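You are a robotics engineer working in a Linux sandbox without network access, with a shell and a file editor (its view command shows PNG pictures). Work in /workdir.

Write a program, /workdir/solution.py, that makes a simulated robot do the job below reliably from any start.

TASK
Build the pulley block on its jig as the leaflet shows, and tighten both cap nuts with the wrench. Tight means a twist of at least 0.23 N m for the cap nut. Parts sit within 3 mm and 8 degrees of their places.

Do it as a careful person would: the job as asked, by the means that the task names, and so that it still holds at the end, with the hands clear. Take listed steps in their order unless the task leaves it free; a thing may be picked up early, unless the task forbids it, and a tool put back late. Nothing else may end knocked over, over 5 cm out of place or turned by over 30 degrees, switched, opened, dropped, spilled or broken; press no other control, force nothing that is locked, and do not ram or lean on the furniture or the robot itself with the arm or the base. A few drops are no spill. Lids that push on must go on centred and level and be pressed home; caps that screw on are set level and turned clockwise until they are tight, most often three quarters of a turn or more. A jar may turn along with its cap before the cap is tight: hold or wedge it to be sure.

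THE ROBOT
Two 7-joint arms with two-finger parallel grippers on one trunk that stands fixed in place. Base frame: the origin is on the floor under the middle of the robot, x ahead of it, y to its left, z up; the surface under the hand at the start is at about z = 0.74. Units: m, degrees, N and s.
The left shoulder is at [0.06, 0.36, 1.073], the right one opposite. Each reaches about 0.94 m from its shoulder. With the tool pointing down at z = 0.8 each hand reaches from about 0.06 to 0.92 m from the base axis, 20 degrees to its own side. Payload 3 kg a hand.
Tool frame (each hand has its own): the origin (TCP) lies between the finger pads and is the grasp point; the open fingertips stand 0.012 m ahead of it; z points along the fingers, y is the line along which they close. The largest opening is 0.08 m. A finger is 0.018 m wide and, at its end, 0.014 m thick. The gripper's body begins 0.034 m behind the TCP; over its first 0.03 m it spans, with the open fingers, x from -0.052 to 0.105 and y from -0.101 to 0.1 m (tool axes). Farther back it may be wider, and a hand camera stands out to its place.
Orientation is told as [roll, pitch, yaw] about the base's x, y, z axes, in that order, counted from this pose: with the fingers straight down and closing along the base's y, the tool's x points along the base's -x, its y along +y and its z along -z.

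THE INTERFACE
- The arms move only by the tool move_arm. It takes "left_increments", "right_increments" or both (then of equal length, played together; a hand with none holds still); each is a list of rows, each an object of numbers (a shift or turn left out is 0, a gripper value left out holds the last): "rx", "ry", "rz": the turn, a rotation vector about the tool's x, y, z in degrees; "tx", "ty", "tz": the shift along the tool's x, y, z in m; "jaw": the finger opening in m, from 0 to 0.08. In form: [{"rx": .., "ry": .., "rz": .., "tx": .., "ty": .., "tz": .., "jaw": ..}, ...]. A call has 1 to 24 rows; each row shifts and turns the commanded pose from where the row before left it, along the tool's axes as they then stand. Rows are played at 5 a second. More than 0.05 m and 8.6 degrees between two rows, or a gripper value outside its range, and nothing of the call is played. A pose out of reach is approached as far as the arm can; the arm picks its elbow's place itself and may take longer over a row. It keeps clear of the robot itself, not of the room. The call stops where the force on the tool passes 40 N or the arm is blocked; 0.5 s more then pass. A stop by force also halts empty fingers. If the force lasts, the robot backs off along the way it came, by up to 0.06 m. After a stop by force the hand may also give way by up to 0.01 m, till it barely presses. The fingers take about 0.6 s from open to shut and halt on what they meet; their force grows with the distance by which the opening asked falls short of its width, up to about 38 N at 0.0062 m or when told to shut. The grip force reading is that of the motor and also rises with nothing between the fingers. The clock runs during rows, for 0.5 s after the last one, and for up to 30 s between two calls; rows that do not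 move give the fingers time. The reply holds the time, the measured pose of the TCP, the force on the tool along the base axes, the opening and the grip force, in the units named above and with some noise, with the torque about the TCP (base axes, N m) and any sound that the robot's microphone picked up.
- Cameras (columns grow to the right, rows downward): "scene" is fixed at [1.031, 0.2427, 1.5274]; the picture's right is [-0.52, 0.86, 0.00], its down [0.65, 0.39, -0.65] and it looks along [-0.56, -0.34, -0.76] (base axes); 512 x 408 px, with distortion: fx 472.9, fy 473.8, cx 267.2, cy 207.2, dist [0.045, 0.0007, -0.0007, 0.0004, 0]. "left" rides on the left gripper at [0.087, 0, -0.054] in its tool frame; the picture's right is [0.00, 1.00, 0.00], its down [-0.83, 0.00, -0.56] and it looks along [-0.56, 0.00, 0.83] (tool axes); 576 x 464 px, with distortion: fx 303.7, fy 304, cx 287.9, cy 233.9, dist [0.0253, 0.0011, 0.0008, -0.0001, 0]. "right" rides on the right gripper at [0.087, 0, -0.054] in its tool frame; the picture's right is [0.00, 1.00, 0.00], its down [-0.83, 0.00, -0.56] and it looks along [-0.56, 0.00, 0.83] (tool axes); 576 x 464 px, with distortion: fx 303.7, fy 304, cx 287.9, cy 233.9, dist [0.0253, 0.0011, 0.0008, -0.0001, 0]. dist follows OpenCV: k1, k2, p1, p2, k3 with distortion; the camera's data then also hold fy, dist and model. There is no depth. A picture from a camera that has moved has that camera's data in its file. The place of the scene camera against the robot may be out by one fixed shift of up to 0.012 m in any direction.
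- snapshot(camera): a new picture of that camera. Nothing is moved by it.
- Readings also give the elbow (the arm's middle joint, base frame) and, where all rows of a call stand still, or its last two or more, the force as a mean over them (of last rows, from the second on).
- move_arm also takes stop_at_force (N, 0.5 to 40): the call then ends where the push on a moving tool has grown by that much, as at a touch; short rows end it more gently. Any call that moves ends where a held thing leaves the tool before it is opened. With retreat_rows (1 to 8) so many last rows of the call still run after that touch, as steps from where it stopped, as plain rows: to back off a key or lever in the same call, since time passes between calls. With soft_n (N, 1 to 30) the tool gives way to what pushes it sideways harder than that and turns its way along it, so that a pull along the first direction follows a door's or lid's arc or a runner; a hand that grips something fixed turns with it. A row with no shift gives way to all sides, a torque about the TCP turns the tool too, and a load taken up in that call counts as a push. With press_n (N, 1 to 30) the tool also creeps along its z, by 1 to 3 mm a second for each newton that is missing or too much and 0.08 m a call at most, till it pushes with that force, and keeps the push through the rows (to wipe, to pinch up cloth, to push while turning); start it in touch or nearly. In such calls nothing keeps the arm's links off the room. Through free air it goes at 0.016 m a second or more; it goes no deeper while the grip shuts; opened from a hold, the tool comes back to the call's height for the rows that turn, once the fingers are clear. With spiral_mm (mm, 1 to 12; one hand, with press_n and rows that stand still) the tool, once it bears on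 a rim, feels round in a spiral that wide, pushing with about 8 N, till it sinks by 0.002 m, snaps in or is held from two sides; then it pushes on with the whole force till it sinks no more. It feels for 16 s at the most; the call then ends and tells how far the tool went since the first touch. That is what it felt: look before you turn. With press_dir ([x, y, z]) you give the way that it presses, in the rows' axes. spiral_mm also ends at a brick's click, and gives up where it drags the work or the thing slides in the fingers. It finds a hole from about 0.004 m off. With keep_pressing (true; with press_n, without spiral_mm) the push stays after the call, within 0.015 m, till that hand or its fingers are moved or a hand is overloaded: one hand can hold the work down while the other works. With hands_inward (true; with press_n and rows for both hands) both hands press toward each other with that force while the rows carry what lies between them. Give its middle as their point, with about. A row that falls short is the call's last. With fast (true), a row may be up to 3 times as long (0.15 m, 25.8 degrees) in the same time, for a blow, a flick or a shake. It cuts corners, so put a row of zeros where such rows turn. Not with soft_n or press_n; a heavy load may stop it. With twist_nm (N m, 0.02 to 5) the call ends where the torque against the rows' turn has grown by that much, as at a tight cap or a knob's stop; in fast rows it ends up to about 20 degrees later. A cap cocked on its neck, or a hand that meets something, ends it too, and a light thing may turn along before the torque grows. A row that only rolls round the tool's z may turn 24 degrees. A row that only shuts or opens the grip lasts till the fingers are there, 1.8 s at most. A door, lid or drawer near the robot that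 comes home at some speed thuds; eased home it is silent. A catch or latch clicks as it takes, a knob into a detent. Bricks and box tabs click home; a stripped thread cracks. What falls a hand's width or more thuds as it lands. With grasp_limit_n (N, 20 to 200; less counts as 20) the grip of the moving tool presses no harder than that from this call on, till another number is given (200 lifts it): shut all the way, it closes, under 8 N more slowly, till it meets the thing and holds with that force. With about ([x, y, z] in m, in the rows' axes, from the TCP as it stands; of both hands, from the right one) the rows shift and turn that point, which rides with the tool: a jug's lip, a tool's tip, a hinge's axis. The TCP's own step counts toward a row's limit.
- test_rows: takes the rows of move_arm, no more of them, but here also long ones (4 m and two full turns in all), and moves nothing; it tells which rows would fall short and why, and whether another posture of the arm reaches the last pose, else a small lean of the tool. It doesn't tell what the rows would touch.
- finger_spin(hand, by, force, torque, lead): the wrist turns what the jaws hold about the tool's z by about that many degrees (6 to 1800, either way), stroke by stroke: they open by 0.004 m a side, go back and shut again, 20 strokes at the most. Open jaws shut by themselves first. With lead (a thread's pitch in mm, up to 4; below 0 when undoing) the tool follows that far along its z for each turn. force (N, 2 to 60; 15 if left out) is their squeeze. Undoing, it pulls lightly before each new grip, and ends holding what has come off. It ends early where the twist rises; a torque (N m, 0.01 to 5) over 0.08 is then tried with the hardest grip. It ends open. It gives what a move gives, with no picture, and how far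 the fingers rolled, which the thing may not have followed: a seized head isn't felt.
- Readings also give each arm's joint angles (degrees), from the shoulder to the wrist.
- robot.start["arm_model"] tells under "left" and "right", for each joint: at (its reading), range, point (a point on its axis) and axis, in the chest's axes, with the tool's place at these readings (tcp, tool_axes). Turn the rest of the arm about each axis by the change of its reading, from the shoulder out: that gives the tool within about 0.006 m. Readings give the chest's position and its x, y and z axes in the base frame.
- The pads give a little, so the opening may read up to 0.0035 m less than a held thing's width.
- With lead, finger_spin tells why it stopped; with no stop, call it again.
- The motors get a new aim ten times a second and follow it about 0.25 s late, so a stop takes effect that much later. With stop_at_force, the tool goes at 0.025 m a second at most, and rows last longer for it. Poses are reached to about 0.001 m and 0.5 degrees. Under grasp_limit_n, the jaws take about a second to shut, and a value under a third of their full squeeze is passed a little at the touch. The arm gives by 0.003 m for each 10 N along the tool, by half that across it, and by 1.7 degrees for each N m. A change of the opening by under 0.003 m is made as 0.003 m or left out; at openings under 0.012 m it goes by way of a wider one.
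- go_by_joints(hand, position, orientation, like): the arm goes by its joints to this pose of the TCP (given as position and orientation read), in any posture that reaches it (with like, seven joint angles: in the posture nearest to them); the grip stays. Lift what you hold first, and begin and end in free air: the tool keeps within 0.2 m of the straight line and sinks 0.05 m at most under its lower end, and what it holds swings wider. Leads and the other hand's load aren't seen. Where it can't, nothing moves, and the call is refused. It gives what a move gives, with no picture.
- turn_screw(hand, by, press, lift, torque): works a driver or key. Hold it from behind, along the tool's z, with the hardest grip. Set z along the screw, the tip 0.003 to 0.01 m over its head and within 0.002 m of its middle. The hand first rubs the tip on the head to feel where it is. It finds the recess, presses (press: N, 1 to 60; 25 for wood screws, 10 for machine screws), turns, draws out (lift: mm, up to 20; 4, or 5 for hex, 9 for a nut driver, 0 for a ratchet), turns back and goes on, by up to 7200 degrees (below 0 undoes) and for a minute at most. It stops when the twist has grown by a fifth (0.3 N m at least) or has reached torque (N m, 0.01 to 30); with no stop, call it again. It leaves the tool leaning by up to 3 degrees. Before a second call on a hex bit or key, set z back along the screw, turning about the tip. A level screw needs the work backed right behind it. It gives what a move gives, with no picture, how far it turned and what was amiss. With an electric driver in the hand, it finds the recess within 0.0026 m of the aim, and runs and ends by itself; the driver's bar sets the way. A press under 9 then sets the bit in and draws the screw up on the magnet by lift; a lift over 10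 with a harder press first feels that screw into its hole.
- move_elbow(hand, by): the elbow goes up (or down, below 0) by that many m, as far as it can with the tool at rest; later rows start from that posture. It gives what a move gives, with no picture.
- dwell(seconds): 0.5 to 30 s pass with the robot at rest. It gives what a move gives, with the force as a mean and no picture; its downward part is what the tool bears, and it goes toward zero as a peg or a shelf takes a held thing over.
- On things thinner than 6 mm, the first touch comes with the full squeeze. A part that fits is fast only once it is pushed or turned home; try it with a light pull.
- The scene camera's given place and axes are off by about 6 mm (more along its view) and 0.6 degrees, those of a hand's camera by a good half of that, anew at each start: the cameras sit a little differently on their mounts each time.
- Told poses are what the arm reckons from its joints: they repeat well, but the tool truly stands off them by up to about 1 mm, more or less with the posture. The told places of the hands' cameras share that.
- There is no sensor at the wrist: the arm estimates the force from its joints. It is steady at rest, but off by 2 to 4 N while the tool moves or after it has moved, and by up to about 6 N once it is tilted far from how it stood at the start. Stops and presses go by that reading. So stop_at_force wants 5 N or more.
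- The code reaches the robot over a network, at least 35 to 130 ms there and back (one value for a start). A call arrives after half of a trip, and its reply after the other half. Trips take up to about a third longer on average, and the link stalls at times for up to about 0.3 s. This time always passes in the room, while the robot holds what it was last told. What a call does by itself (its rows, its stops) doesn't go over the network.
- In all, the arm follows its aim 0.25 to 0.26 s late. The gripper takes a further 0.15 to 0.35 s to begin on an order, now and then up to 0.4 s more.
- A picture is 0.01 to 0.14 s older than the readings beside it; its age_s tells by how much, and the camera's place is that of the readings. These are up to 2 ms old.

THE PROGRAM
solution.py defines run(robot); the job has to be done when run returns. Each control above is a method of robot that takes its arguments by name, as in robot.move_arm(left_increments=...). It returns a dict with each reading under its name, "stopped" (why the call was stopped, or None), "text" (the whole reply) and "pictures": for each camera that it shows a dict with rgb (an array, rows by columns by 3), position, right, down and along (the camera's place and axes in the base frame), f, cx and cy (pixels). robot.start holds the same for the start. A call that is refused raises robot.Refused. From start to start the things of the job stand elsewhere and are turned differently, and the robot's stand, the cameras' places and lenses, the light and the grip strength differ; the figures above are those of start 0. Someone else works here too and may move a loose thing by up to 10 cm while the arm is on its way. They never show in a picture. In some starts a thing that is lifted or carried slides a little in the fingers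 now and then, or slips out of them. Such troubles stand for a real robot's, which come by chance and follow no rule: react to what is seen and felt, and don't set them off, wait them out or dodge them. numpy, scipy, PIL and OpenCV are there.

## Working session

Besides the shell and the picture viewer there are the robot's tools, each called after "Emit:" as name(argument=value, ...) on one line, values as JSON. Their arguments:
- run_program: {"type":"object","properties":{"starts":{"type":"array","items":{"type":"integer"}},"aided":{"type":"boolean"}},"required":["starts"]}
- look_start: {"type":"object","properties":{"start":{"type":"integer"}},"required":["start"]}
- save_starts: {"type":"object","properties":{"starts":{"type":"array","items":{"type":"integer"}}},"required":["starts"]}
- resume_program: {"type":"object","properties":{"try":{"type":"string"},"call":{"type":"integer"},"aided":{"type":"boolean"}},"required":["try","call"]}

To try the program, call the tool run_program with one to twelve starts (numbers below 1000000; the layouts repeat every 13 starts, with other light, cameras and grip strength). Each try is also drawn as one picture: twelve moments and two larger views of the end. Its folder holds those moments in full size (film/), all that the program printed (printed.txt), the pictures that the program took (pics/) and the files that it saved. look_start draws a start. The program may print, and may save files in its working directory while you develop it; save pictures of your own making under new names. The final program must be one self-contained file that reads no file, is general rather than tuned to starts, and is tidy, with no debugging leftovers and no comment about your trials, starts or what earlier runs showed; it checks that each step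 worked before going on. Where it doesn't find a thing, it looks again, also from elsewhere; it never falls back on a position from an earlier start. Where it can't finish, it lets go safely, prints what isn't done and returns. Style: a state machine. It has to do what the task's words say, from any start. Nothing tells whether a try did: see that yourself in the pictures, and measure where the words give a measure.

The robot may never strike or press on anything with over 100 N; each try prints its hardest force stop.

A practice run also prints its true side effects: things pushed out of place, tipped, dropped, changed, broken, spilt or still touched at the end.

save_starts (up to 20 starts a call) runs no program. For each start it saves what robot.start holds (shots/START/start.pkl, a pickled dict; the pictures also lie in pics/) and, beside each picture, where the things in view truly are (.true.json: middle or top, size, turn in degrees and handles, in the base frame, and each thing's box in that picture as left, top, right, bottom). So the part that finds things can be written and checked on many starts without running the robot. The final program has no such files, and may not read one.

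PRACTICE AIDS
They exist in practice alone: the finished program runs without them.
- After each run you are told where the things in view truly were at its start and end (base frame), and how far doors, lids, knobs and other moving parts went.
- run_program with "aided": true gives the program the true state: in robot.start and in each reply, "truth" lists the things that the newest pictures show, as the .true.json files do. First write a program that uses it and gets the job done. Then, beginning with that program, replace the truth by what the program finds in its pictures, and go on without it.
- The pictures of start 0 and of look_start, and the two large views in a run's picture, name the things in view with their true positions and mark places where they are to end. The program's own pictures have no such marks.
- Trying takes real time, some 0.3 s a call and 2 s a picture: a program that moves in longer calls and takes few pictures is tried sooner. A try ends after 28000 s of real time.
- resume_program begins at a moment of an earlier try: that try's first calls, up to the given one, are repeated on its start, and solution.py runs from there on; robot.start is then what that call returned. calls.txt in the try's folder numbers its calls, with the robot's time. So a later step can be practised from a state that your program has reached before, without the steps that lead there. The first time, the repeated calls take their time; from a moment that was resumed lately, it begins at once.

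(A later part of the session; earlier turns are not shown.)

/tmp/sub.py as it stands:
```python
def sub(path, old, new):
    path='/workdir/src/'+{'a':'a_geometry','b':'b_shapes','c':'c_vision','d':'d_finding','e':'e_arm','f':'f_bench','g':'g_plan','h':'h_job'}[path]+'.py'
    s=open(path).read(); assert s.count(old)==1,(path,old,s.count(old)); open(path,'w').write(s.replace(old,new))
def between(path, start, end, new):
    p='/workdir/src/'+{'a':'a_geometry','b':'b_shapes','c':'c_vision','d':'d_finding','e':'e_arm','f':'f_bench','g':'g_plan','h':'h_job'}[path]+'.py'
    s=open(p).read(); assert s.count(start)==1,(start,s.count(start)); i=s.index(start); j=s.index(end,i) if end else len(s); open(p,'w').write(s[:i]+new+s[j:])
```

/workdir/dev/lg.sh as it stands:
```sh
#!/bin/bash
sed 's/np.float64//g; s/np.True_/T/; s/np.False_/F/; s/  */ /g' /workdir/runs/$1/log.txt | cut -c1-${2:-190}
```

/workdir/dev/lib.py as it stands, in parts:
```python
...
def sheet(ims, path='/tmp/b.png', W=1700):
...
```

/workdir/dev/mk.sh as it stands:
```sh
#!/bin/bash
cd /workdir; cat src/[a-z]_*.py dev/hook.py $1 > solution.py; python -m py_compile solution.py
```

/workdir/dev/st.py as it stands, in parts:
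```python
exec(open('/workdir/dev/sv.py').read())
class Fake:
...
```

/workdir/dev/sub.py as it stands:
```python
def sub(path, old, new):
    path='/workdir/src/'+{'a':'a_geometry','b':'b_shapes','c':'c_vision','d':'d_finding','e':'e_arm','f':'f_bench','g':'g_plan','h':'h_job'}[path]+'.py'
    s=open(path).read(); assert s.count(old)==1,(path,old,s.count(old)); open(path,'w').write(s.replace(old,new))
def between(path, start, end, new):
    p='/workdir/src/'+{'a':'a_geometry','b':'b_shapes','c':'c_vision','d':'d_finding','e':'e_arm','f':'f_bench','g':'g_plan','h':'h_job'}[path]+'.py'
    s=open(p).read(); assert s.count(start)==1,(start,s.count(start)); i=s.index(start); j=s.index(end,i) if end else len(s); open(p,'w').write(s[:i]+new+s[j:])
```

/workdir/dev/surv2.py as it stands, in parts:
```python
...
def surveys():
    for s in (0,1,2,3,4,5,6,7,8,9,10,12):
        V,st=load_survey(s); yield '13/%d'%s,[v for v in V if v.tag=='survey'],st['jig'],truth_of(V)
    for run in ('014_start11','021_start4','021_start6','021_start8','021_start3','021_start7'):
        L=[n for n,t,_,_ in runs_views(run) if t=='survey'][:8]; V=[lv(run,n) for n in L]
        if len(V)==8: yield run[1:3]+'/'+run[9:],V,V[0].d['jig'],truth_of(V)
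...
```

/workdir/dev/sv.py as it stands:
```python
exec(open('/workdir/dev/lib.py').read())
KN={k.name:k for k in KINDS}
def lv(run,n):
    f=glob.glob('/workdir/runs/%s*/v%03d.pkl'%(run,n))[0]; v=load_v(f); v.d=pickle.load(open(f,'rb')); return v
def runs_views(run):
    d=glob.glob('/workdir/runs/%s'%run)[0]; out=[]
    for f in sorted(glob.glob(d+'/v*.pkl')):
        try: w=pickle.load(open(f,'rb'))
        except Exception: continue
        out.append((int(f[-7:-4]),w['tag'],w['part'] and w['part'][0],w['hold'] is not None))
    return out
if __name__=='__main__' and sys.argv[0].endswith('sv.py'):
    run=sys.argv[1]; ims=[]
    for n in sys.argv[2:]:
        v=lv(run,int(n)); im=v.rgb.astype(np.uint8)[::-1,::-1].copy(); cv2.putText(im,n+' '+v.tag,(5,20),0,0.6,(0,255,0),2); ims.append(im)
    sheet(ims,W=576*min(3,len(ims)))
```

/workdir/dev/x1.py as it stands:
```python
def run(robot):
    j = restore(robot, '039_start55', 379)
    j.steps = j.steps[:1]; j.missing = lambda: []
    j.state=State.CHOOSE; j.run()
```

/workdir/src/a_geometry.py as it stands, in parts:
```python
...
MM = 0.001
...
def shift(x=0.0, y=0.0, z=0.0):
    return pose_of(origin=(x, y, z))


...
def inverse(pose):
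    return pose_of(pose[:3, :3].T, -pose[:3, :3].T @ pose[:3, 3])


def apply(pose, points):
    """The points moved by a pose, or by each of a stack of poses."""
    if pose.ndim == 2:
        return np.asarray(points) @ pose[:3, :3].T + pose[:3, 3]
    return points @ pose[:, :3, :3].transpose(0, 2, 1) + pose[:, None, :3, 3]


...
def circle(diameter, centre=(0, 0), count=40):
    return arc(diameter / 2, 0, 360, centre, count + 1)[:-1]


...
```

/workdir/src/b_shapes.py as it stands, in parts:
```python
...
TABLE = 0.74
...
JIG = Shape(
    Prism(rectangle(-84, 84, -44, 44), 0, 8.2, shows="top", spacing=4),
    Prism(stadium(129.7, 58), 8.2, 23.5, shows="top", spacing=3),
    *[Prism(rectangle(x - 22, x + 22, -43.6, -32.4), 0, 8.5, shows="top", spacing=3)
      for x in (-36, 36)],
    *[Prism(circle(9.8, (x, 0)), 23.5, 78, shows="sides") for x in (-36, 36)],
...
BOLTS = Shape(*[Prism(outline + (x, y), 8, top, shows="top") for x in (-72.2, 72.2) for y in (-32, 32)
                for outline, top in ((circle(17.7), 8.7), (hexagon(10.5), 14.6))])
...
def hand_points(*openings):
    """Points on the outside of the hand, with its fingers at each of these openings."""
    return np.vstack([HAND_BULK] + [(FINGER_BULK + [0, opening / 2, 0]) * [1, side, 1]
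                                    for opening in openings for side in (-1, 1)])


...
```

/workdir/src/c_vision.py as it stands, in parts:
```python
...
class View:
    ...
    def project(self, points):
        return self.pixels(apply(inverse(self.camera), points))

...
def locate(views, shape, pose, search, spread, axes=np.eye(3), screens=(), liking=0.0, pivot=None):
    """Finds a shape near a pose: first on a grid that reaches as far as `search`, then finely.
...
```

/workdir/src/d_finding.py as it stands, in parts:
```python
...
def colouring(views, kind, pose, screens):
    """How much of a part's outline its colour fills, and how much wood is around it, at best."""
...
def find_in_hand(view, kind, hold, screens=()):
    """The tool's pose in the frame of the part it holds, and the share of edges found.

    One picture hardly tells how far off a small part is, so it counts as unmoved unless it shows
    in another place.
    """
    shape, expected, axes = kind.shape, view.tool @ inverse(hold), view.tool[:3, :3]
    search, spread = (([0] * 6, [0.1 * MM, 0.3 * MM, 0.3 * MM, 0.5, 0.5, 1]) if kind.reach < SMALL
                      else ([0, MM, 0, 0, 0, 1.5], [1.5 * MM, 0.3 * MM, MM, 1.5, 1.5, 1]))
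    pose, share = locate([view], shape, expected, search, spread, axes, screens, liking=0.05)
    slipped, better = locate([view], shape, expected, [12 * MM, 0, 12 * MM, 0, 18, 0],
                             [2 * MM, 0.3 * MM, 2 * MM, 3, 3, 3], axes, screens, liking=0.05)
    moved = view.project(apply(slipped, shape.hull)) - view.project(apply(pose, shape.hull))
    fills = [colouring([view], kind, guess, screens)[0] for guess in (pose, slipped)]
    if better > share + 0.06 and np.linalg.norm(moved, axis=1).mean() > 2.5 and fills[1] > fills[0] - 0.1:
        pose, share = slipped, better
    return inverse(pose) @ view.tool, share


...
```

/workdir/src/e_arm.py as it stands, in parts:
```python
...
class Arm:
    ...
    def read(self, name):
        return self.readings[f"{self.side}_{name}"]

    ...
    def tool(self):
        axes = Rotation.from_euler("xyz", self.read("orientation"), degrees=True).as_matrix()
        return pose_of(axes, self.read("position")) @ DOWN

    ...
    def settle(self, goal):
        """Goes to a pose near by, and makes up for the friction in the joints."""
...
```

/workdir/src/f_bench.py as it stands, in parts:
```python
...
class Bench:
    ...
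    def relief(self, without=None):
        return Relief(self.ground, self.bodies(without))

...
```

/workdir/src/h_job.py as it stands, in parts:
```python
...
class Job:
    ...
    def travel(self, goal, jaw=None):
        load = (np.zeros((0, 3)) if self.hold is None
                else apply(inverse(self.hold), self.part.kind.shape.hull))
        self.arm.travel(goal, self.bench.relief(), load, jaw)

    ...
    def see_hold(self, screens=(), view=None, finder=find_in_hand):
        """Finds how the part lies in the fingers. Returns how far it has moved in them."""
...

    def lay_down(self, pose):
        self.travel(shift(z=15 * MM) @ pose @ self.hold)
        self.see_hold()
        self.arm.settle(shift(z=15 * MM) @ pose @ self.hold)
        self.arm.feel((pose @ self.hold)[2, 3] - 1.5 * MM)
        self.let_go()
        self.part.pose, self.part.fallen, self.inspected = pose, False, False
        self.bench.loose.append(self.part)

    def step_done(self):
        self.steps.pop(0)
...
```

```bash
cd /workdir && cat > /tmp/v2.py <<'E'
exec(open('/workdir/dev/sv.py').read())
ims=[]
for run,n in (('025_start23',95),('041_start46',95),('041_start46',96),('021_start3',95),('038_start44',27),('039_start55',99),('041_start49',155),('021_start3',59),('041_start46',108)):
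    v=lv(run,n); im=v.rgb.astype(np.uint8).copy(); kind=KN[v.d['part'][0]]; hold=v.d['hold']
    im=cv2.resize(im,None,fx=2,fy=2,interpolation=cv2.INTER_CUBIC)
    screens=[(JIG,v.d['jig']),(BOLTS,v.d['jig'])]+[(KN[a].shape,p) for a,p in v.d['mounted']] if v.tool[2,3]<TABLE+0.09 and v.tag=='mount' else ()
    shape, expected, axes = kind.shape, v.tool @ inverse(hold), v.tool[:3, :3]
    pose, share = locate([v], shape, expected, [0]*6, [0.1 * MM, 0.3 * MM, 0.3 * MM, 0.5, 0.5, 1], axes, screens, liking=0.05)
    slipped, better = locate([v], shape, expected, [12 * MM, 0, 12 * MM, 0, 18, 0],[2 * MM, 0.3 * MM, 2 * MM, 3, 3, 3], axes, screens, liking=0.05)
    print(run,n,kind.name,len(screens),'share %.2f %.2f'%(share,better),'fill',[round(colouring([v],kind,g,screens)[0],2) for g in (pose,slipped)],'mid',[np.round(apply(inverse(v.tool)@g,kind.centre)*1e3) for g in (pose,slipped)])
    for g,c in ((pose,(0,255,0)),(slipped,(255,0,255))):
        for p in v.project(apply(g,kind.shape.hull)): cv2.circle(im,(int(p[0]*2+1),int(p[1]*2+1)),1,c,-1)
    im=im[::-1,::-1][40:440,376:776].copy(); cv2.putText(im,run+' %d'%n,(5,20),0,0.6,(0,255,0),2); ims.append(im)
sheet(ims,W=400*3)
E
python /tmp/v2.py
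```

```text
025_start23 95 collar 0 share 0.56 0.74 fill [np.float64(0.84), np.float64(0.0)] mid [array([0., 0., 9.]), array([-10.,   0.,  -3.])]
041_start46 95 collar 8 share 0.27 0.54 fill [np.float64(0.0), np.float64(0.0)] mid [array([-0., -0.,  8.]), array([-13.,  -0.,  -4.])]
041_start46 96 collar 0 share 0.31 0.64 fill [np.float64(0.04), np.float64(0.01)] mid [array([-13.,  -0.,  -4.]), array([-17.,  -0.,  -4.])]
021_start3 95 cap nut 0 share 0.18 0.65 fill [np.float64(0.29), np.float64(0.64)] mid [array([-1.,  0., 19.]), array([ 1., -0.,  6.])]
038_start44 27 sleeve 0 share 0.31 0.69 fill [np.float64(0.61), np.float64(0.9)] mid [array([ 0., -0., 11.]), array([-0., -0., 24.])]
039_start55 99 collar 0 share 0.22 0.64 fill [np.float64(0.5), np.float64(0.74)] mid [array([0., 1., 8.]), array([-1., -0., 16.])]
041_start49 155 cap nut 0 share 0.40 0.56 fill [np.float64(0.48), np.float64(0.45)] mid [array([-4.,  0.,  7.]), array([-11.,  -0.,  12.])]
021_start3 59 collar 6 share 0.48 0.49 fill [np.float64(0.92), np.float64(0.92)] mid [array([-2., -0.,  8.]), array([-2., -0.,  8.])]
041_start46 108 collar 8 share 0.30 0.39 fill [np.float64(0.0), np.float64(0.0)] mid [array([-0., -0.,  7.]), array([-0., -0.,  7.])]
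```

View /tmp/b.png

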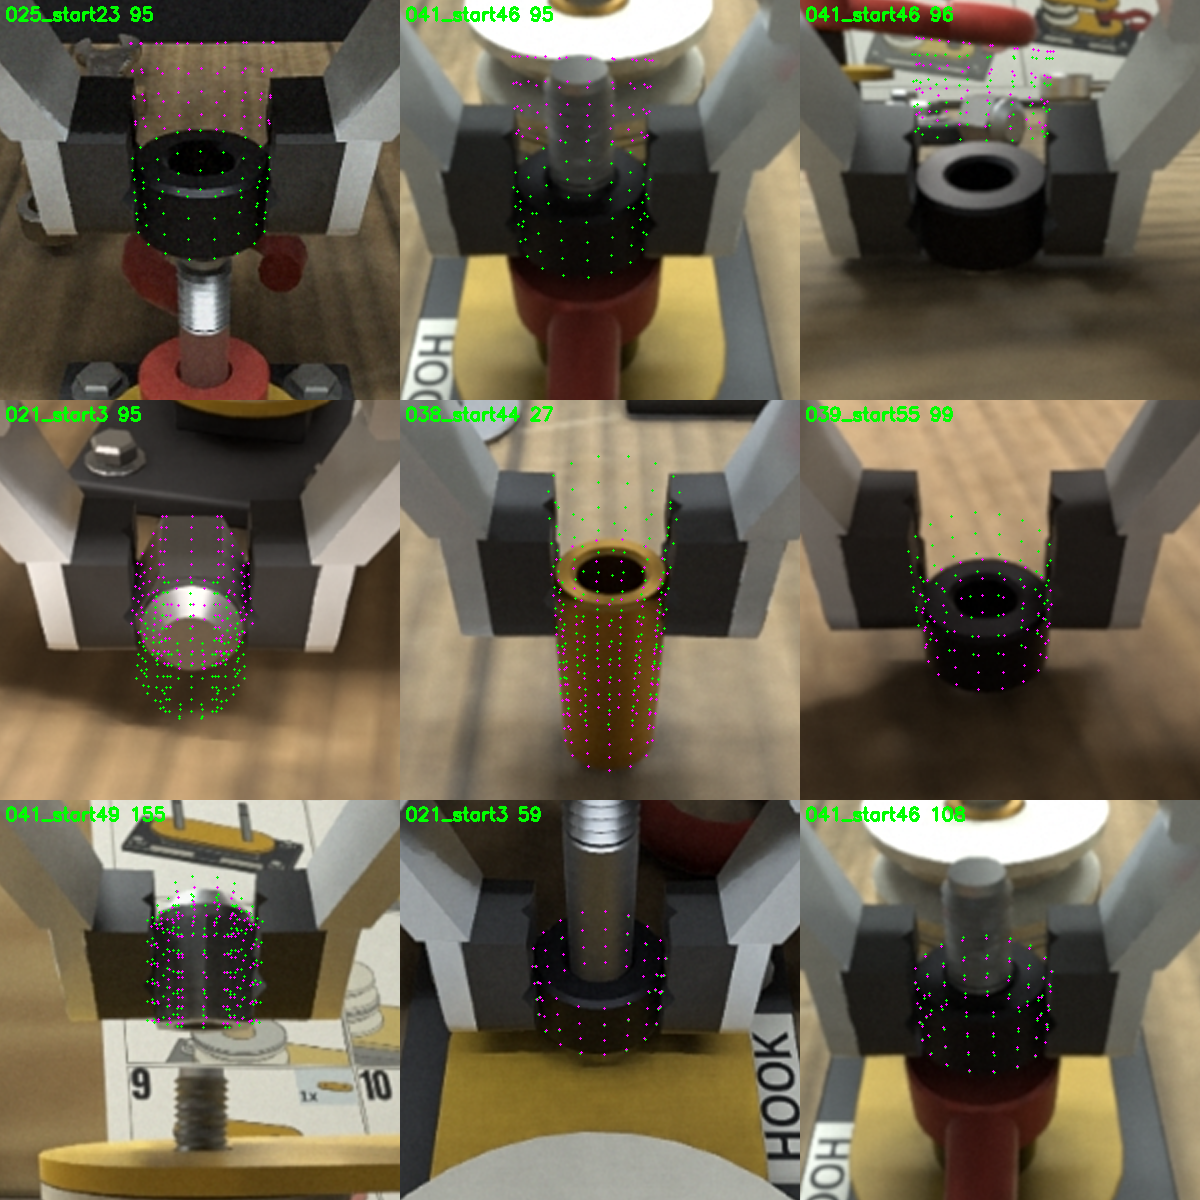

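```bash
cd /workdir && bash dev/lg.sh 041_start49 200 | sed -n '/v14[89]$/,/v175/p' | head -70; echo ......; bash dev/lg.sh 041_start49 200 | grep -n -B8 -A22 "way down to the wrench" | head -70
```

```text
STAGE cap nut call 485 t1127 v149
 hand v149 [ 0.1 -0.05 -0.21] mid [ 0.02 0.09 -0.02] sh 0.52 w 20.5 
 feel short 1.16 (420.1 56.5 16.3 y90.3 t142.7) [ 2.1 -0.2 6.3]
INSPECT cap nut call 494 t1150 v150
 seen v152 [('(409.9 59.2 8.5 y90.5 t89.8)', '')]
 plan ('left', '(423.4 59.4 16.3 y-179.5 t135.0)', (5.6), T) 
PICK cap nut call 500 t1165 v153
 refine v153 [-0.5 -0.03 -0. ] [-0.06 -0.45 -0.03] sh 0.43 
 feel short -0.25 (422.3 59.5 15.6 y-179.1 t134.9) [ 1.5 -1.3 0.8]
 hand v154 [-0.15 0.01 0.06] mid [0.04 0.01 0.45] sh 0.53 w 18.6 
MOUNT cap nut call 509 t1186 v155
 hand v155 [-0.97 -3.07 -1.64] mid [-6.89 -0.05 5.01] sh 0.56 w 16.3 
MOUNT cap nut call 513 t1196 v156
 hand v156 [-0.02 0.02 -0.11] mid [ 0. -0.05 -0.03] sh 0.52 w 16.3 
 ! 519 move_arm ['stop_at_force'] stopped in row 5 (left hand): touch
 feel short 7.84 (777.6 35.5 93.7 y87.6 t138.6) [-2.3 3.2 0.1]
 ! 520 move_arm ['press_n'] the left tool went since the first touch: [-0.0028, 0.0006, -0.0004]
 ! 521 move_arm ['stop_at_force'] stopped in row 3 (left hand): touch
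 feel short 6.84 (774.0 37.2 92.7 y87.2 t138.0) [-2. 1.6 0.5]
MOUNT cap nut call 522 t1223 v157
 hand v157 [ 0. -0.18 -0.15] mid [ 0.01 0.03 -0.04] sh 0.52 w 16.3 
 ! 529 move_arm ['stop_at_force'] stopped in row 5 (left hand): touch
 feel short 7.11 (777.7 35.2 93.0 y87.2 t138.7) [-2.8 2.4 0. ]
 ! 530 move_arm ['press_n'] the left tool went since the first touch: [-0.0014, -0.0047, -0.0055] | stopped in row 3 (left hand): it sank and bears again, or is held from two sides
 feel short 1.41 (776.6 30.6 87.3 y88.0 t138.7) [-1.5 2.2 2.1]
 hand v158 [ 0.06 0.01 -0.45] mid [ 0. -0.01 0.05] sh 0.5 w 16.3 
CHECK cap nut call 534 t1243 v159
 stud v160 [ 0.01 -0.09 0.1 -0.25 -0.3 28.17] sh 0.62 
SPIN cap nut call 538 t1252 v161
 feel short -0.0 (776.4 19.8 88.1 y105.2 t179.9) [-1.4 -0.8 1.7]
 ! 546 finger_spin ['hand'] fingers rolled: 870.0 | strokes: 6
 ! 547 finger_spin ['hand'] fingers rolled: 900.0 | strokes: 6
 ! 548 finger_spin ['hand'] fingers rolled: 313.0 | strokes: 7 | stopped: the twist at the wrist rose to the torque asked for
 ! 549 finger_spin ['hand'] fingers rolled: 8.0 | strokes: 2 | stopped: the twist at the wrist rose to the torque asked for
 ! 550 finger_spin ['hand'] fingers rolled: 3.0 | strokes: 2 | stopped: the twist at the wrist rose to the torque asked for
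 stud v162 [ 0.04 -0.04 0.6 0.26 0.65 -15.7 ] sh 0.63 
INSPECT cap nut call 556 t1482 v163
 seen v165 [('(843.9 216.3 8.5 y93.1 t89.9)', '')]
 plan ('left', '(853.3 216.8 14.6 y3.1 t172.5)', (2.5), T) 
PICK cap nut call 563 t1500 v166
 refine v166 [-0.12 0.14 0. ] [ 0.02 -0.17 -0.01] sh 0.56 
 feel short 1.13 (854.0 217.0 15.2 y2.7 t172.7) [-1.1 1.6 0.8]
 hand v167 [-0.16 0.02 0.36] mid [0.01 0.01 0.03] sh 0.67 w 18.2 
STAGE cap nut call 571 t1519 v168
 hand v168 [0.01 0.15 0. ] mid [ 0.01 -0. 0.03] sh 0.64 w 18.2 
 feel short 1.06 (480.9 40.1 13.8 y-135.4 t172.6) [-0.9 0.7 3.1]
INSPECT cap nut call 580 t1543 v169
 seen v171 [('(488.1 47.2 8.5 y-45.9 t89.8)', '')]
 plan ('left', '(479.1 38.5 16.4 y44.1 t150.0)', (5.5), T) 
PICK cap nut call 586 t1555 v172
 refine v172 [0.06 0.08 0.01] [0.05 0.91 0.02] sh 0.48 
 feel short 0.01 (478.7 38.4 15.9 y44.3 t149.9) [0.8 0. 2. ]
 hand v173 [ 0.23 0.18 -0.34] mid [ 0.04 -0.01 0.22] sh 0.63 w 18.6 
MOUNT cap nut call 597 t1577 v174
 hand v174 [0.06 0.07 0.12] mid [-0.01 -0.01 0.1 ] sh 0.78 w 18.6 
 feel short 0.51 (704.0 27.3 87.0 y90.3 t120.2) [-1. 4. -0.5]
 hand v175 [-0.04 0.07 0.25] mid [ 0.02 -0.02 0.17] sh 0.73 w 18.6 
......
248- stud v179 [-0.08 -0.2 0.27 0.18 0.48 23.32] sh 0.65 
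249-INSPECT wrench call 627 t1815 v180
250- seen v182 [('(578.4 -40.1 14.8 y179.0 t0.9)', '')]
251- plan ('left', '(519.7 -39.1 19.2 y-1.0 t165.0)', (6.9), T) 
252-PICK wrench call 634 t1832 v183
253- refine v183 [ 0.49 0.13 -0.15] [-0.78 -0.39 0.4 ] sh 0.63 
254- ! 640 move_arm ['stop_at_force'] stopped in row 8 (left hand): touch
255- feel short 7.46 (519.6 -39.5 26.2 y-1.1 t165.1) [ 0.6 -0.3 0.8]
256: EXC Hindered('the hand met something on its way down to the wrench') 
257-RECOVER wrench call 640 t1852 v184
258-SURVEY call 642 t1856 v184
259- loose [('ench', 485, -39)]
260-INSPECT wrench call 658 t1883 v192
261- seen v194 [('(578.4 -40.0 15.1 y179.1 t0.8)', '')]
262- plan ('left', '(506.4 -38.9 19.7 y-0.9 t180.0)', (6.8), T) 
263-PICK wrench call 664 t1909 v195
264- refine v195 [0.32 0.15 0.14] [-1.44 -0.17 0.38] sh 0.55 
265- feel short 0.61 (506.6 -38.8 19.8 y-1.3 t179.7) [-0.9 1.3 1.2]
266- hand v196 [ 1.29 -0.39 -0.16] mid [ 0.41 0.08 -0.27] sh 0.62 w 16.7 
267-FIT wrench call 674 t1932 v197
268- hand v197 [-0.04 -0.33 0.11] mid [-0.04 -0.1 -0.53] sh 0.59 w 16.7 
269- through v197 [ 0.18 -0.16 -0. 0. 0. 0.9 ] (704.0 20.1 64.5 y-155.7 t0.0) 
270- pivot v198 [-0.17 0.53 0.28] mid [-0.04 -0.19 0.2 ] sh 0.63 w 16.7 
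271- ring 9.85 (703.8 20.0 82.3 y-156.0 t0.8) [ 0.1 1.7 -0.2] [-0.21 -0.14 -0.06] 
272- pivot v199 [-0.16 0.24 -0. ] mid [ 0.01 -0.03 0.08] sh 0.59 w 16.7 
273- ring 0.4 (704.3 20.1 72.9 y-155.7 t0.3) [ 0.1 1.7 -0.6] [-0.02 0.01 0.07] 
274-TIGHTEN wrench call 683 t1952 v200
275- pivot v200 [-0.18 -0.35 -1.01] mid [ 0.11 0.45 -0.16] sh 0.63 w 16.7 
276- ring 1.02 (704.3 20.0 73.5 y164.1 t0.6) [ 1.1 -6.3 -1.5] [ 0.02 -0.36 0.49] 
277-LIFT_OFF wrench call 699 t1972 v201
278- pivot v201 [-0.02 -0.72 1.1 ] mid [ 0.13 -0.48 -0.27] sh 0.67 w 16.7 
```

```bash
cd /workdir && cat > /tmp/e.py <<'E'
exec(open('/workdir/dev/sub.py').read())
sub('d','colouring([view], kind, guess, screens)[0] for guess','colouring([view], kind, guess, ())[0] for guess')
sub('h','''    def lay_down(self, pose):
        self.travel(shift(z=15 * MM) @ pose @ self.hold)
        self.see_hold()
        self.arm.settle(shift(z=15 * MM) @ pose @ self.hold)
''','''    def lay_down(self, pose):
        def above():
            tool = pose @ self.hold
            lift = self.bench.relief().lift(tool[None], hand_points(self.arm.opening))[0]
            return shift(z=max(lift, 0) + 15 * MM) @ tool

        self.travel(above())
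        self.see_hold()
        self.arm.settle(above())
''')
E
python /tmp/e.py; bash dev/mk.sh; cat > /tmp/r.py <<'E'
exec(open('/workdir/dev/sv.py').read())
tot=0
for run in sys.argv[1:]:
    for n,tag,name,held in runs_views(run):
        if tag!='mount' or not held: continue
        v=lv(run,n); kind=KN[name]; hold=v.d['hold']
        pose=v.tool@inverse(hold)
        if pose[2,3]>TABLE+0.08 and apply(pose,kind.shape.hull)[:,2].min()>TABLE+0.08: continue
        screens=[(JIG,v.d['jig']),(BOLTS,v.d['jig'])]+[(KN[a].shape,p) for a,p in v.d['mounted']]
        h,sh=find_in_hand(v,kind,hold,screens); tot+=1
        d=np.linalg.norm(apply(inverse(h),kind.shape.hull)-apply(inverse(hold),kind.shape.hull),axis=1).max()
        if d>2*MM or sh<0.3: print(run,n,name,'%.1f %.2f'%(d*1e3,sh),flush=True)
print(tot)
E
(OMP_NUM_THREADS=1 timeout 560 python /tmp/r.py 041_start46 041_start47 041_start48 041_start49 041_start50 021_start2 024_start12 > /tmp/d1.txt 2>&1 &  OMP_NUM_THREADS=1 timeout 560 python /tmp/r.py 039_start53 039_start54 039_start55 039_start56 039_start45 029_start23 038_start44 > /tmp/d2.txt 2>&1; wait); cat /tmp/d1.txt /tmp/d2.txt
```

```text
041_start46 95 collar 0.2 0.27
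64
039_start54 77 hook 3.9 0.40
039_start56 32 sheave 2.2 0.61
039_start45 77 collar 0.1 0.29
67
```

```bash
cd /workdir && bash dev/lg.sh 039_start54 | grep -B4 -A5 "hand v77"; sed -i "s/for run,n in (.*/for run,n in (('039_start54',76),('039_start54',77),('039_start56',32)):/; s/\[0\]\*6, \[0.1 \* MM, 0.3 \* MM, 0.3 \* MM, 0.5, 0.5, 1\]/[0, MM, 0, 0, 0, 1.5], [1.5 * MM, 0.3 * MM, MM, 1.5, 1.5, 1]/; s/\[40:440,376:776\]/[0:600,276:876]/; s/W=400\*3/W=1800/" /tmp/v2.py; python /tmp/v2.py
```

```text
 ! 270 move_arm ['stop_at_force'] stopped in row 13 (right hand): touch
 feel short 21.6 (604.3 -29.8 72.8 y179.7 t178.8) [-0.6 1.4 -0.3]
 ! 271 move_arm ['press_n'] the right tool went since the first touch: [0.0003, -0.0001, -0.0168] | stopped in row 3 (right hand): it sank and bears again, or is held from two sides
 feel short -0.3 (604.9 -30.2 50.9 y-179.6 t178.2) [-1.3 0.6 1.4]
 hand v77 [ 0.55 -2.7 0.31] mid [-0.07 0.22 1.5 ] sh 0.4 w 26.4 
MOUNT hook call 274 t628 v78
 hand v78 [-0.08 -0.82 -0.05] mid [-0.14 0.25 0.79] sh 0.48 w 26.4 
 feel short -0.4 (605.4 -30.1 50.8 y179.9 t176.0) [-1.3 0.1 -0.4]
 hand v79 [-0.93 -0.27 0.26] mid [-0.12 0.03 0.21] sh 0.44 w 26.4 
CHECK hook call 283 t644 v80
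039_start54 76 hook 0 share 0.50 0.50 fill [np.float64(0.61), np.float64(0.61)] mid [array([37.,  2.,  8.]), array([37.,  2.,  8.])]
039_start54 77 hook 7 share 0.40 0.45 fill [np.float64(0.74), np.float64(0.75)] mid [array([37.,  2.,  9.]), array([37.,  2., 10.])]
039_start56 32 sheave 3 share 0.53 0.61 fill [np.float64(0.75), np.float64(0.76)] mid [array([-1.,  0.,  8.]), array([1., 0., 8.])]
```

View /tmp/b.png

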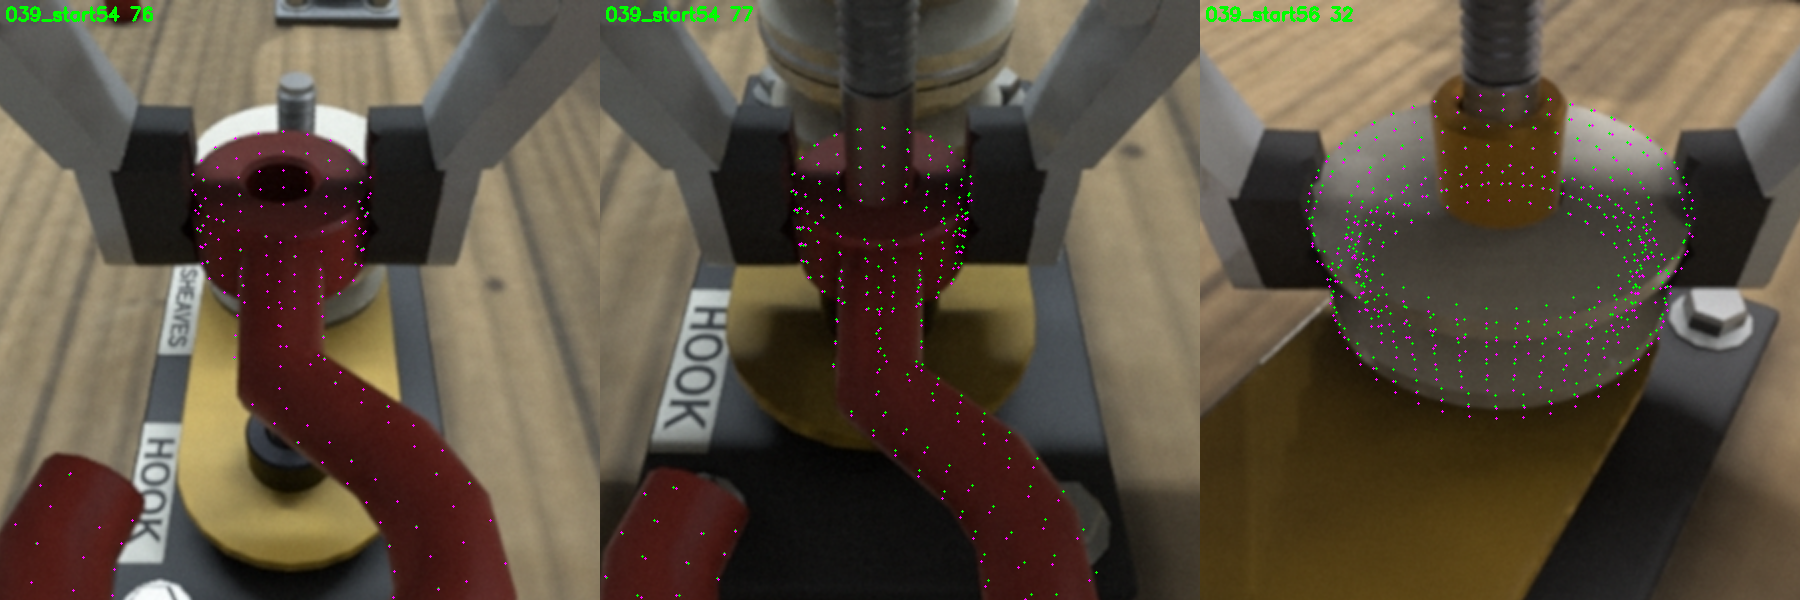

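Emit:
run_program(starts=[51,52,57,68,66])

```text
start 51: the program ran to its end; ended at 1531 s after 531 calls; force stops 0; side effects: none; picture: runs/042_start51/film.png
truly, at the start (base frame, m): long axle sleeve middle [0.709, -0.033, 0.758], turned -6.0 degrees; nylon sheave middle [0.742, 0.046, 0.748], turned -168.0 degrees; short collar middle [0.835, 0.005, 0.746], turned 101.0 degrees; nylon sheave middle [0.527, 0.129, 0.748], turned 179.0 degrees; short collar middle [0.672, 0.123, 0.746], turned 87.0 degrees; divider disc middle [0.414, 0.185, 0.751], turned -179.0 degrees; cheek plate middle [0.289, 0.221, 0.749], turned 177.0 degrees; lifting hook middle [0.321, 0.072, 0.747], turned 110.0 degrees; cap nut middle [0.737, 0.182, 0.748], turned 69.0 degrees; cap nut middle [0.533, 0.221, 0.748], turned -102.0 degrees; leaflet middle [0.487, -0.208, 0.873], turned 179.0 degrees; wrench middle [0.335, -0.04, 0.755], turned -180.0 degrees
truly, at the end (base frame, m): nylon sheave middle [0.627, 0.02, 0.792], turned 12.0 degrees; nylon sheave middle [0.626, 0.02, 0.772], turned -1.0 degrees; divider disc middle [0.626, 0.02, 0.782], turned 136.0 degrees; cheek plate middle [0.59, 0.019, 0.803], turned 180.0 degrees; lifting hook middle [0.516, 0.021, 0.782], turned -177.0 degrees; cap nut middle [0.626, 0.02, 0.815], turned 52.0 degrees; cap nut middle [0.554, 0.02, 0.815], turned 55.0 degrees
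The pulley block is built and both nuts are tight.

start 52: the program ran to its end; ended at 1705 s after 605 calls; force stops 0; side effects: none; picture: runs/042_start52/film.png
truly, at the start (base frame, m): long axle sleeve middle [0.744, -0.045, 0.758], turned -119.0 degrees; nylon sheave middle [0.797, -0.117, 0.748], turned 146.0 degrees; short collar middle [0.448, -0.115, 0.746], turned 88.0 degrees; nylon sheave middle [0.747, 0.024, 0.748], turned -42.0 degrees; short collar middle [0.54, -0.184, 0.746], turned -81.0 degrees; divider disc middle [0.451, 0.032, 0.751], turned -180.0 degrees; cheek plate middle [0.34, 0.035, 0.752], turned 180.0 degrees; lifting hook middle [0.577, 0.025, 0.747], turned 79.0 degrees; cap nut middle [0.505, 0.093, 0.748], turned -44.0 degrees; cap nut middle [0.832, -0.033, 0.748], turned 145.0 degrees; leaflet middle [0.606, -0.341, 0.873], turned 175.0 degrees; ignition lead boot middle [0.565, -0.563, 0.747], turned 180.0 degrees; ignition lead boot middle [0.625, -0.563, 0.747], turned 180.0 degrees; wrench middle [0.385, -0.19, 0.755], turned -180.0 degrees
truly, at the end (base frame, m): nylon sheave middle [0.676, -0.13, 0.772], turned -35.0 degrees; nylon sheave middle [0.676, -0.13, 0.792], turned 138.0 degrees; short collar middle [0.604, -0.13, 0.77], turned 90.0 degrees; divider disc middle [0.676, -0.13, 0.782], turned 165.0 degrees; cheek plate middle [0.64, -0.13, 0.803], turned 0.0 degrees; lifting hook middle [0.566, -0.128, 0.782], turned -179.0 degrees; cap nut middle [0.604, -0.13, 0.815], turned -68.0 degrees; cap nut middle [0.676, -0.13, 0.815], turned -75.0 degrees
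the first collar on its stud: stopped in row 18 (right hand): the held thing left the tool; the commanded pose is now the measured one
tightening the nut over the hook: stopped in row 4 (left hand): the held thing left the tool; the commanded pose is now the measured one
The pulley block is built and both nuts are tight.

start 57: the program ran to its end; ended at 1674 s after 600 calls; force stops 0; side effects: none; picture: runs/042_start57/film.png
truly, at the start (base frame, m): long axle sleeve middle [0.416, -0.078, 0.758], turned 81.0 degrees; nylon sheave middle [0.768, -0.139, 0.748], turned -72.0 degrees; short collar middle [0.835, -0.1, 0.746], turned 176.0 degrees; nylon sheave middle [0.75, 0.05, 0.748], turned -40.0 degrees; short collar middle [0.542, -0.169, 0.746], turned -31.0 degrees; divider disc middle [0.554, -0.023, 0.741], turned -162.0 degrees; cheek plate middle [0.331, 0.073, 0.748], turned -179.0 degrees; lifting hook middle [0.328, -0.08, 0.747], turned -93.0 degrees; cap nut middle [0.67, -0.009, 0.748], turned 112.0 degrees; cap nut middle [0.618, 0.027, 0.748], turned 14.0 degrees; leaflet middle [0.501, -0.372, 0.873], turned -175.0 degrees; wrench middle [0.385, -0.19, 0.755], turned -180.0 degrees
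truly, at the end (base frame, m): long axle sleeve middle [0.676, -0.13, 0.782], turned -101.0 degrees; nylon sheave middle [0.676, -0.13, 0.792], turned 108.0 degrees; short collar middle [0.604, -0.13, 0.77], turned 85.0 degrees; nylon sheave middle [0.676, -0.13, 0.772], turned -25.0 degrees; short collar middle [0.604, -0.13, 0.795], turned -177.0 degrees; divider disc middle [0.675, -0.13, 0.782], turned -14.0 degrees; cheek plate middle [0.64, -0.131, 0.803], turned 0.0 degrees; lifting hook middle [0.566, -0.128, 0.782], turned -179.0 degrees; cap nut middle [0.676, -0.13, 0.815], turned -116.0 degrees; cap nut middle [0.604, -0.13, 0.815], turned 76.0 degrees; leaflet middle [0.501, -0.372, 0.873], turned -175.0 degrees
The pulley block is built and both nuts are tight.

start 68: the program ran to its end; ended at 1626 s after 580 calls; force stops 0; side effects: none; picture: runs/042_start68/film.png
truly, at the start (base frame, m): long axle sleeve middle [0.722, 0.214, 0.758], turned 71.0 degrees; nylon sheave middle [0.592, 0.149, 0.748], turned -110.0 degrees; short collar middle [0.586, -0.047, 0.746], turned -149.0 degrees; nylon sheave middle [0.831, 0.2, 0.748], turned 38.0 degrees; short collar middle [0.566, 0.223, 0.746], turned -124.0 degrees; divider disc middle [0.416, 0.146, 0.748], turned 180.0 degrees; cheek plate middle [0.263, 0.148, 0.749], turned -179.0 degrees; lifting hook middle [0.429, 0.053, 0.747], turned 0.0 degrees; cap nut middle [0.753, 0.027, 0.748], turned 13.0 degrees; cap nut middle [0.848, -0.003, 0.748], turned 90.0 degrees; leaflet middle [0.429, -0.204, 0.873], turned -174.0 degrees; wrench middle [0.335, -0.04, 0.755], turned -180.0 degrees
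truly, at the end (base frame, m): nylon sheave middle [0.626, 0.02, 0.772], turned 71.0 degrees; short collar middle [0.554, 0.02, 0.77], turned -157.0 degrees; nylon sheave middle [0.626, 0.02, 0.792], turned -145.0 degrees; divider disc middle [0.626, 0.02, 0.782], turned 90.0 degrees; cheek plate middle [0.59, 0.019, 0.803], turned 180.0 degrees; lifting hook middle [0.516, 0.021, 0.782], turned -178.0 degrees; cap nut middle [0.626, 0.02, 0.815], turned 16.0 degrees; cap nut middle [0.554, 0.02, 0.815], turned 48.0 degrees
The pulley block is built and both nuts are tight.

start 66: the program ran to its end; ended at 1724 s after 562 calls; force stops 0; side effects: none; picture: runs/042_start66/film.png
truly, at the start (base frame, m): long axle sleeve middle [0.875, -0.053, 0.758], turned -159.0 degrees; nylon sheave middle [0.749, 0.01, 0.748], turned -25.0 degrees; short collar middle [0.545, -0.227, 0.746], turned 81.0 degrees; nylon sheave middle [0.627, -0.055, 0.748], turned 159.0 degrees; short collar middle [0.675, -0.233, 0.746], turned -40.0 degrees; divider disc middle [0.502, 0.0, 0.748], turned 175.0 degrees; cheek plate middle [0.34, 0.035, 0.752], turned 180.0 degrees; lifting hook middle [0.414, -0.098, 0.747], turned -162.0 degrees; cap nut middle [0.547, 0.092, 0.748], turned -121.0 degrees; cap nut middle [0.572, 0.044, 0.748], turned -176.0 degrees; leaflet middle [0.506, -0.37, 0.873], turned -177.0 degrees; wrench middle [0.385, -0.19, 0.755], turned -180.0 degrees
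truly, at the end (base frame, m): nylon sheave middle [0.676, -0.13, 0.792], turned -114.0 degrees; nylon sheave middle [0.676, -0.13, 0.772], turned -20.0 degrees; short collar middle [0.604, -0.13, 0.77], turned 154.0 degrees; divider disc middle [0.676, -0.13, 0.782], turned -141.0 degrees; cheek plate middle [0.64, -0.131, 0.803], turned 0.0 degrees; lifting hook middle [0.566, -0.128, 0.782], turned -179.0 degrees; cap nut middle [0.604, -0.13, 0.815], turned 52.0 degrees; cap nut middle [0.676, -0.13, 0.815], turned 50.0 degrees; leaflet middle [0.506, -0.37, 0.873], turned -177.0 degrees
The pulley block is built and both nuts are tight.
```

```bash
cd /workdir && grep "leant\|blocked\|out of reach\|passed\|Traceback\|crack\|thud" runs/042*/log.txt | cut -c1-260; for s in 51 52 57 68 66; do echo == $s; grep -v "^ " runs/042_start$s/log.txt | awk '{printf "%s%s ", substr($1,1,4), ($2=="call"?"":":" substr($2,1,3))}'; echo; done
```

```text
== 51
PREP SURV INSP:sle PICK:sle MOUN:sle CHEC:sle INSP:she PICK:she MOUN:she CHEC:she INSP:dis PICK:dis MOUN:dis CHEC:dis INSP:she PICK:she MOUN:she CHEC:she INSP:col PICK:col MOUN:col CHEC:col INSP:hoo PICK:hoo MOUN:hoo CHEC:hoo INSP:col PICK:col MOUN:col CHEC:col INSP:che PICK:che MOUN:che CHEC:che INSP:cap PICK:cap MOUN:cap CHEC:cap SPIN:cap INSP:cap PICK:cap MOUN:cap CHEC:cap SPIN:cap INSP:wre PICK:wre STAG:wre INSP:wre PICK:wre FIT:wre TIGH:wre LIFT:wre LIFT:wre LIFT:wre FIT:wre TIGH:wre LIFT:wre LIFT:wre LIFT:wre PUT_:wre INSP:wre FINI:wre 
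== 52
PREP SURV INSP:sle PICK:sle MOUN:sle CHEC:sle INSP:she PICK:she MOUN:she CHEC:she INSP:dis PICK:dis MOUN:dis CHEC:dis INSP:she PICK:she MOUN:she CHEC:she INSP:col PICK:col MOUN:col RECO:col SEAR INSP:col PICK:col MOUN:col CHEC:col INSP:hoo PICK:hoo MOUN:hoo CHEC:hoo INSP:col PICK:col MOUN:col CHEC:col INSP:che PICK:che MOUN:che CHEC:che INSP:cap PICK:cap MOUN:cap CHEC:cap SPIN:cap INSP:cap PICK:cap MOUN:cap CHEC:cap SPIN:cap INSP:wre PICK:wre STAG:wre RECO:wre SURV INSP:wre PICK:wre STAG:wre INSP:wre PICK:wre FIT:wre FIT:wre TIGH:wre LIFT:wre LIFT:wre LIFT:wre FIT:wre TIGH:wre LIFT:wre LIFT:wre LIFT:wre PUT_:wre INSP:wre FINI:wre 
== 57
PREP SURV INSP:col PICK:col STAG:col INSP:sle PICK:sle MOUN:sle CHEC:sle INSP:she SURV INSP:she PICK:she MOUN:she CHEC:she INSP:dis PICK:dis MOUN:dis MOUN:dis STAG:dis INSP:dis PICK:dis MOUN:dis CHEC:dis SURV INSP:she PICK:she MOUN:she CHEC:she INSP:col PICK:col MOUN:col CHEC:col INSP:hoo PICK:hoo MOUN:hoo CHEC:hoo INSP:col PICK:col MOUN:col CHEC:col INSP:che PICK:che MOUN:che CHEC:che INSP:cap PICK:cap MOUN:cap CHEC:cap SPIN:cap INSP:cap PICK:cap MOUN:cap CHEC:cap SPIN:cap INSP:wre PICK:wre FIT:wre TIGH:wre LIFT:wre LIFT:wre LIFT:wre FIT:wre TIGH:wre LIFT:wre LIFT:wre LIFT:wre PUT_:wre INSP:wre FINI:wre 
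== 68
PREP SURV INSP:col PICK:col STAG:col INSP:cap PICK:cap STAG:cap INSP:sle PICK:sle MOUN:sle CHEC:sle INSP:she PICK:she MOUN:she CHEC:she INSP:dis PICK:dis MOUN:dis CHEC:dis INSP:she PICK:she MOUN:she CHEC:she INSP:col PICK:col MOUN:col CHEC:col INSP:hoo PICK:hoo MOUN:hoo CHEC:hoo INSP:col PICK:col MOUN:col CHEC:col INSP:che PICK:che MOUN:che CHEC:che INSP:cap PICK:cap STAG:cap INSP:cap PICK:cap MOUN:cap CHEC:cap SPIN:cap INSP:cap PICK:cap MOUN:cap CHEC:cap SPIN:cap INSP:wre PICK:wre FIT:wre TIGH:wre LIFT:wre LIFT:wre LIFT:wre FIT:wre TIGH:wre LIFT:wre LIFT:wre LIFT:wre PUT_:wre INSP:wre FINI:wre 
== 66
PREP SURV INSP:sle PICK:sle MOUN:sle CHEC:sle INSP:she PICK:she MOUN:she CHEC:she INSP:dis PICK:dis MOUN:dis CHEC:dis INSP:she PICK:she MOUN:she CHEC:she INSP:col PICK:col MOUN:col CHEC:col INSP:hoo PICK:hoo INSP:hoo SURV SEAR INSP:hoo PICK:hoo MOUN:hoo CHEC:hoo INSP:col DRAG:col SURV INSP:col PICK:col MOUN:col CHEC:col INSP:che PICK:che MOUN:che MOUN:che CHEC:che INSP:cap PICK:cap MOUN:cap CHEC:cap SPIN:cap INSP:cap PICK:cap MOUN:cap CHEC:cap SPIN:cap INSP:wre PICK:wre FIT:wre TIGH:wre LIFT:wre LIFT:wre LIFT:wre FIT:wre LIFT:wre FIT:wre TIGH:wre LIFT:wre LIFT:wre LIFT:wre PUT_:wre INSP:wre FINI:wre 
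```

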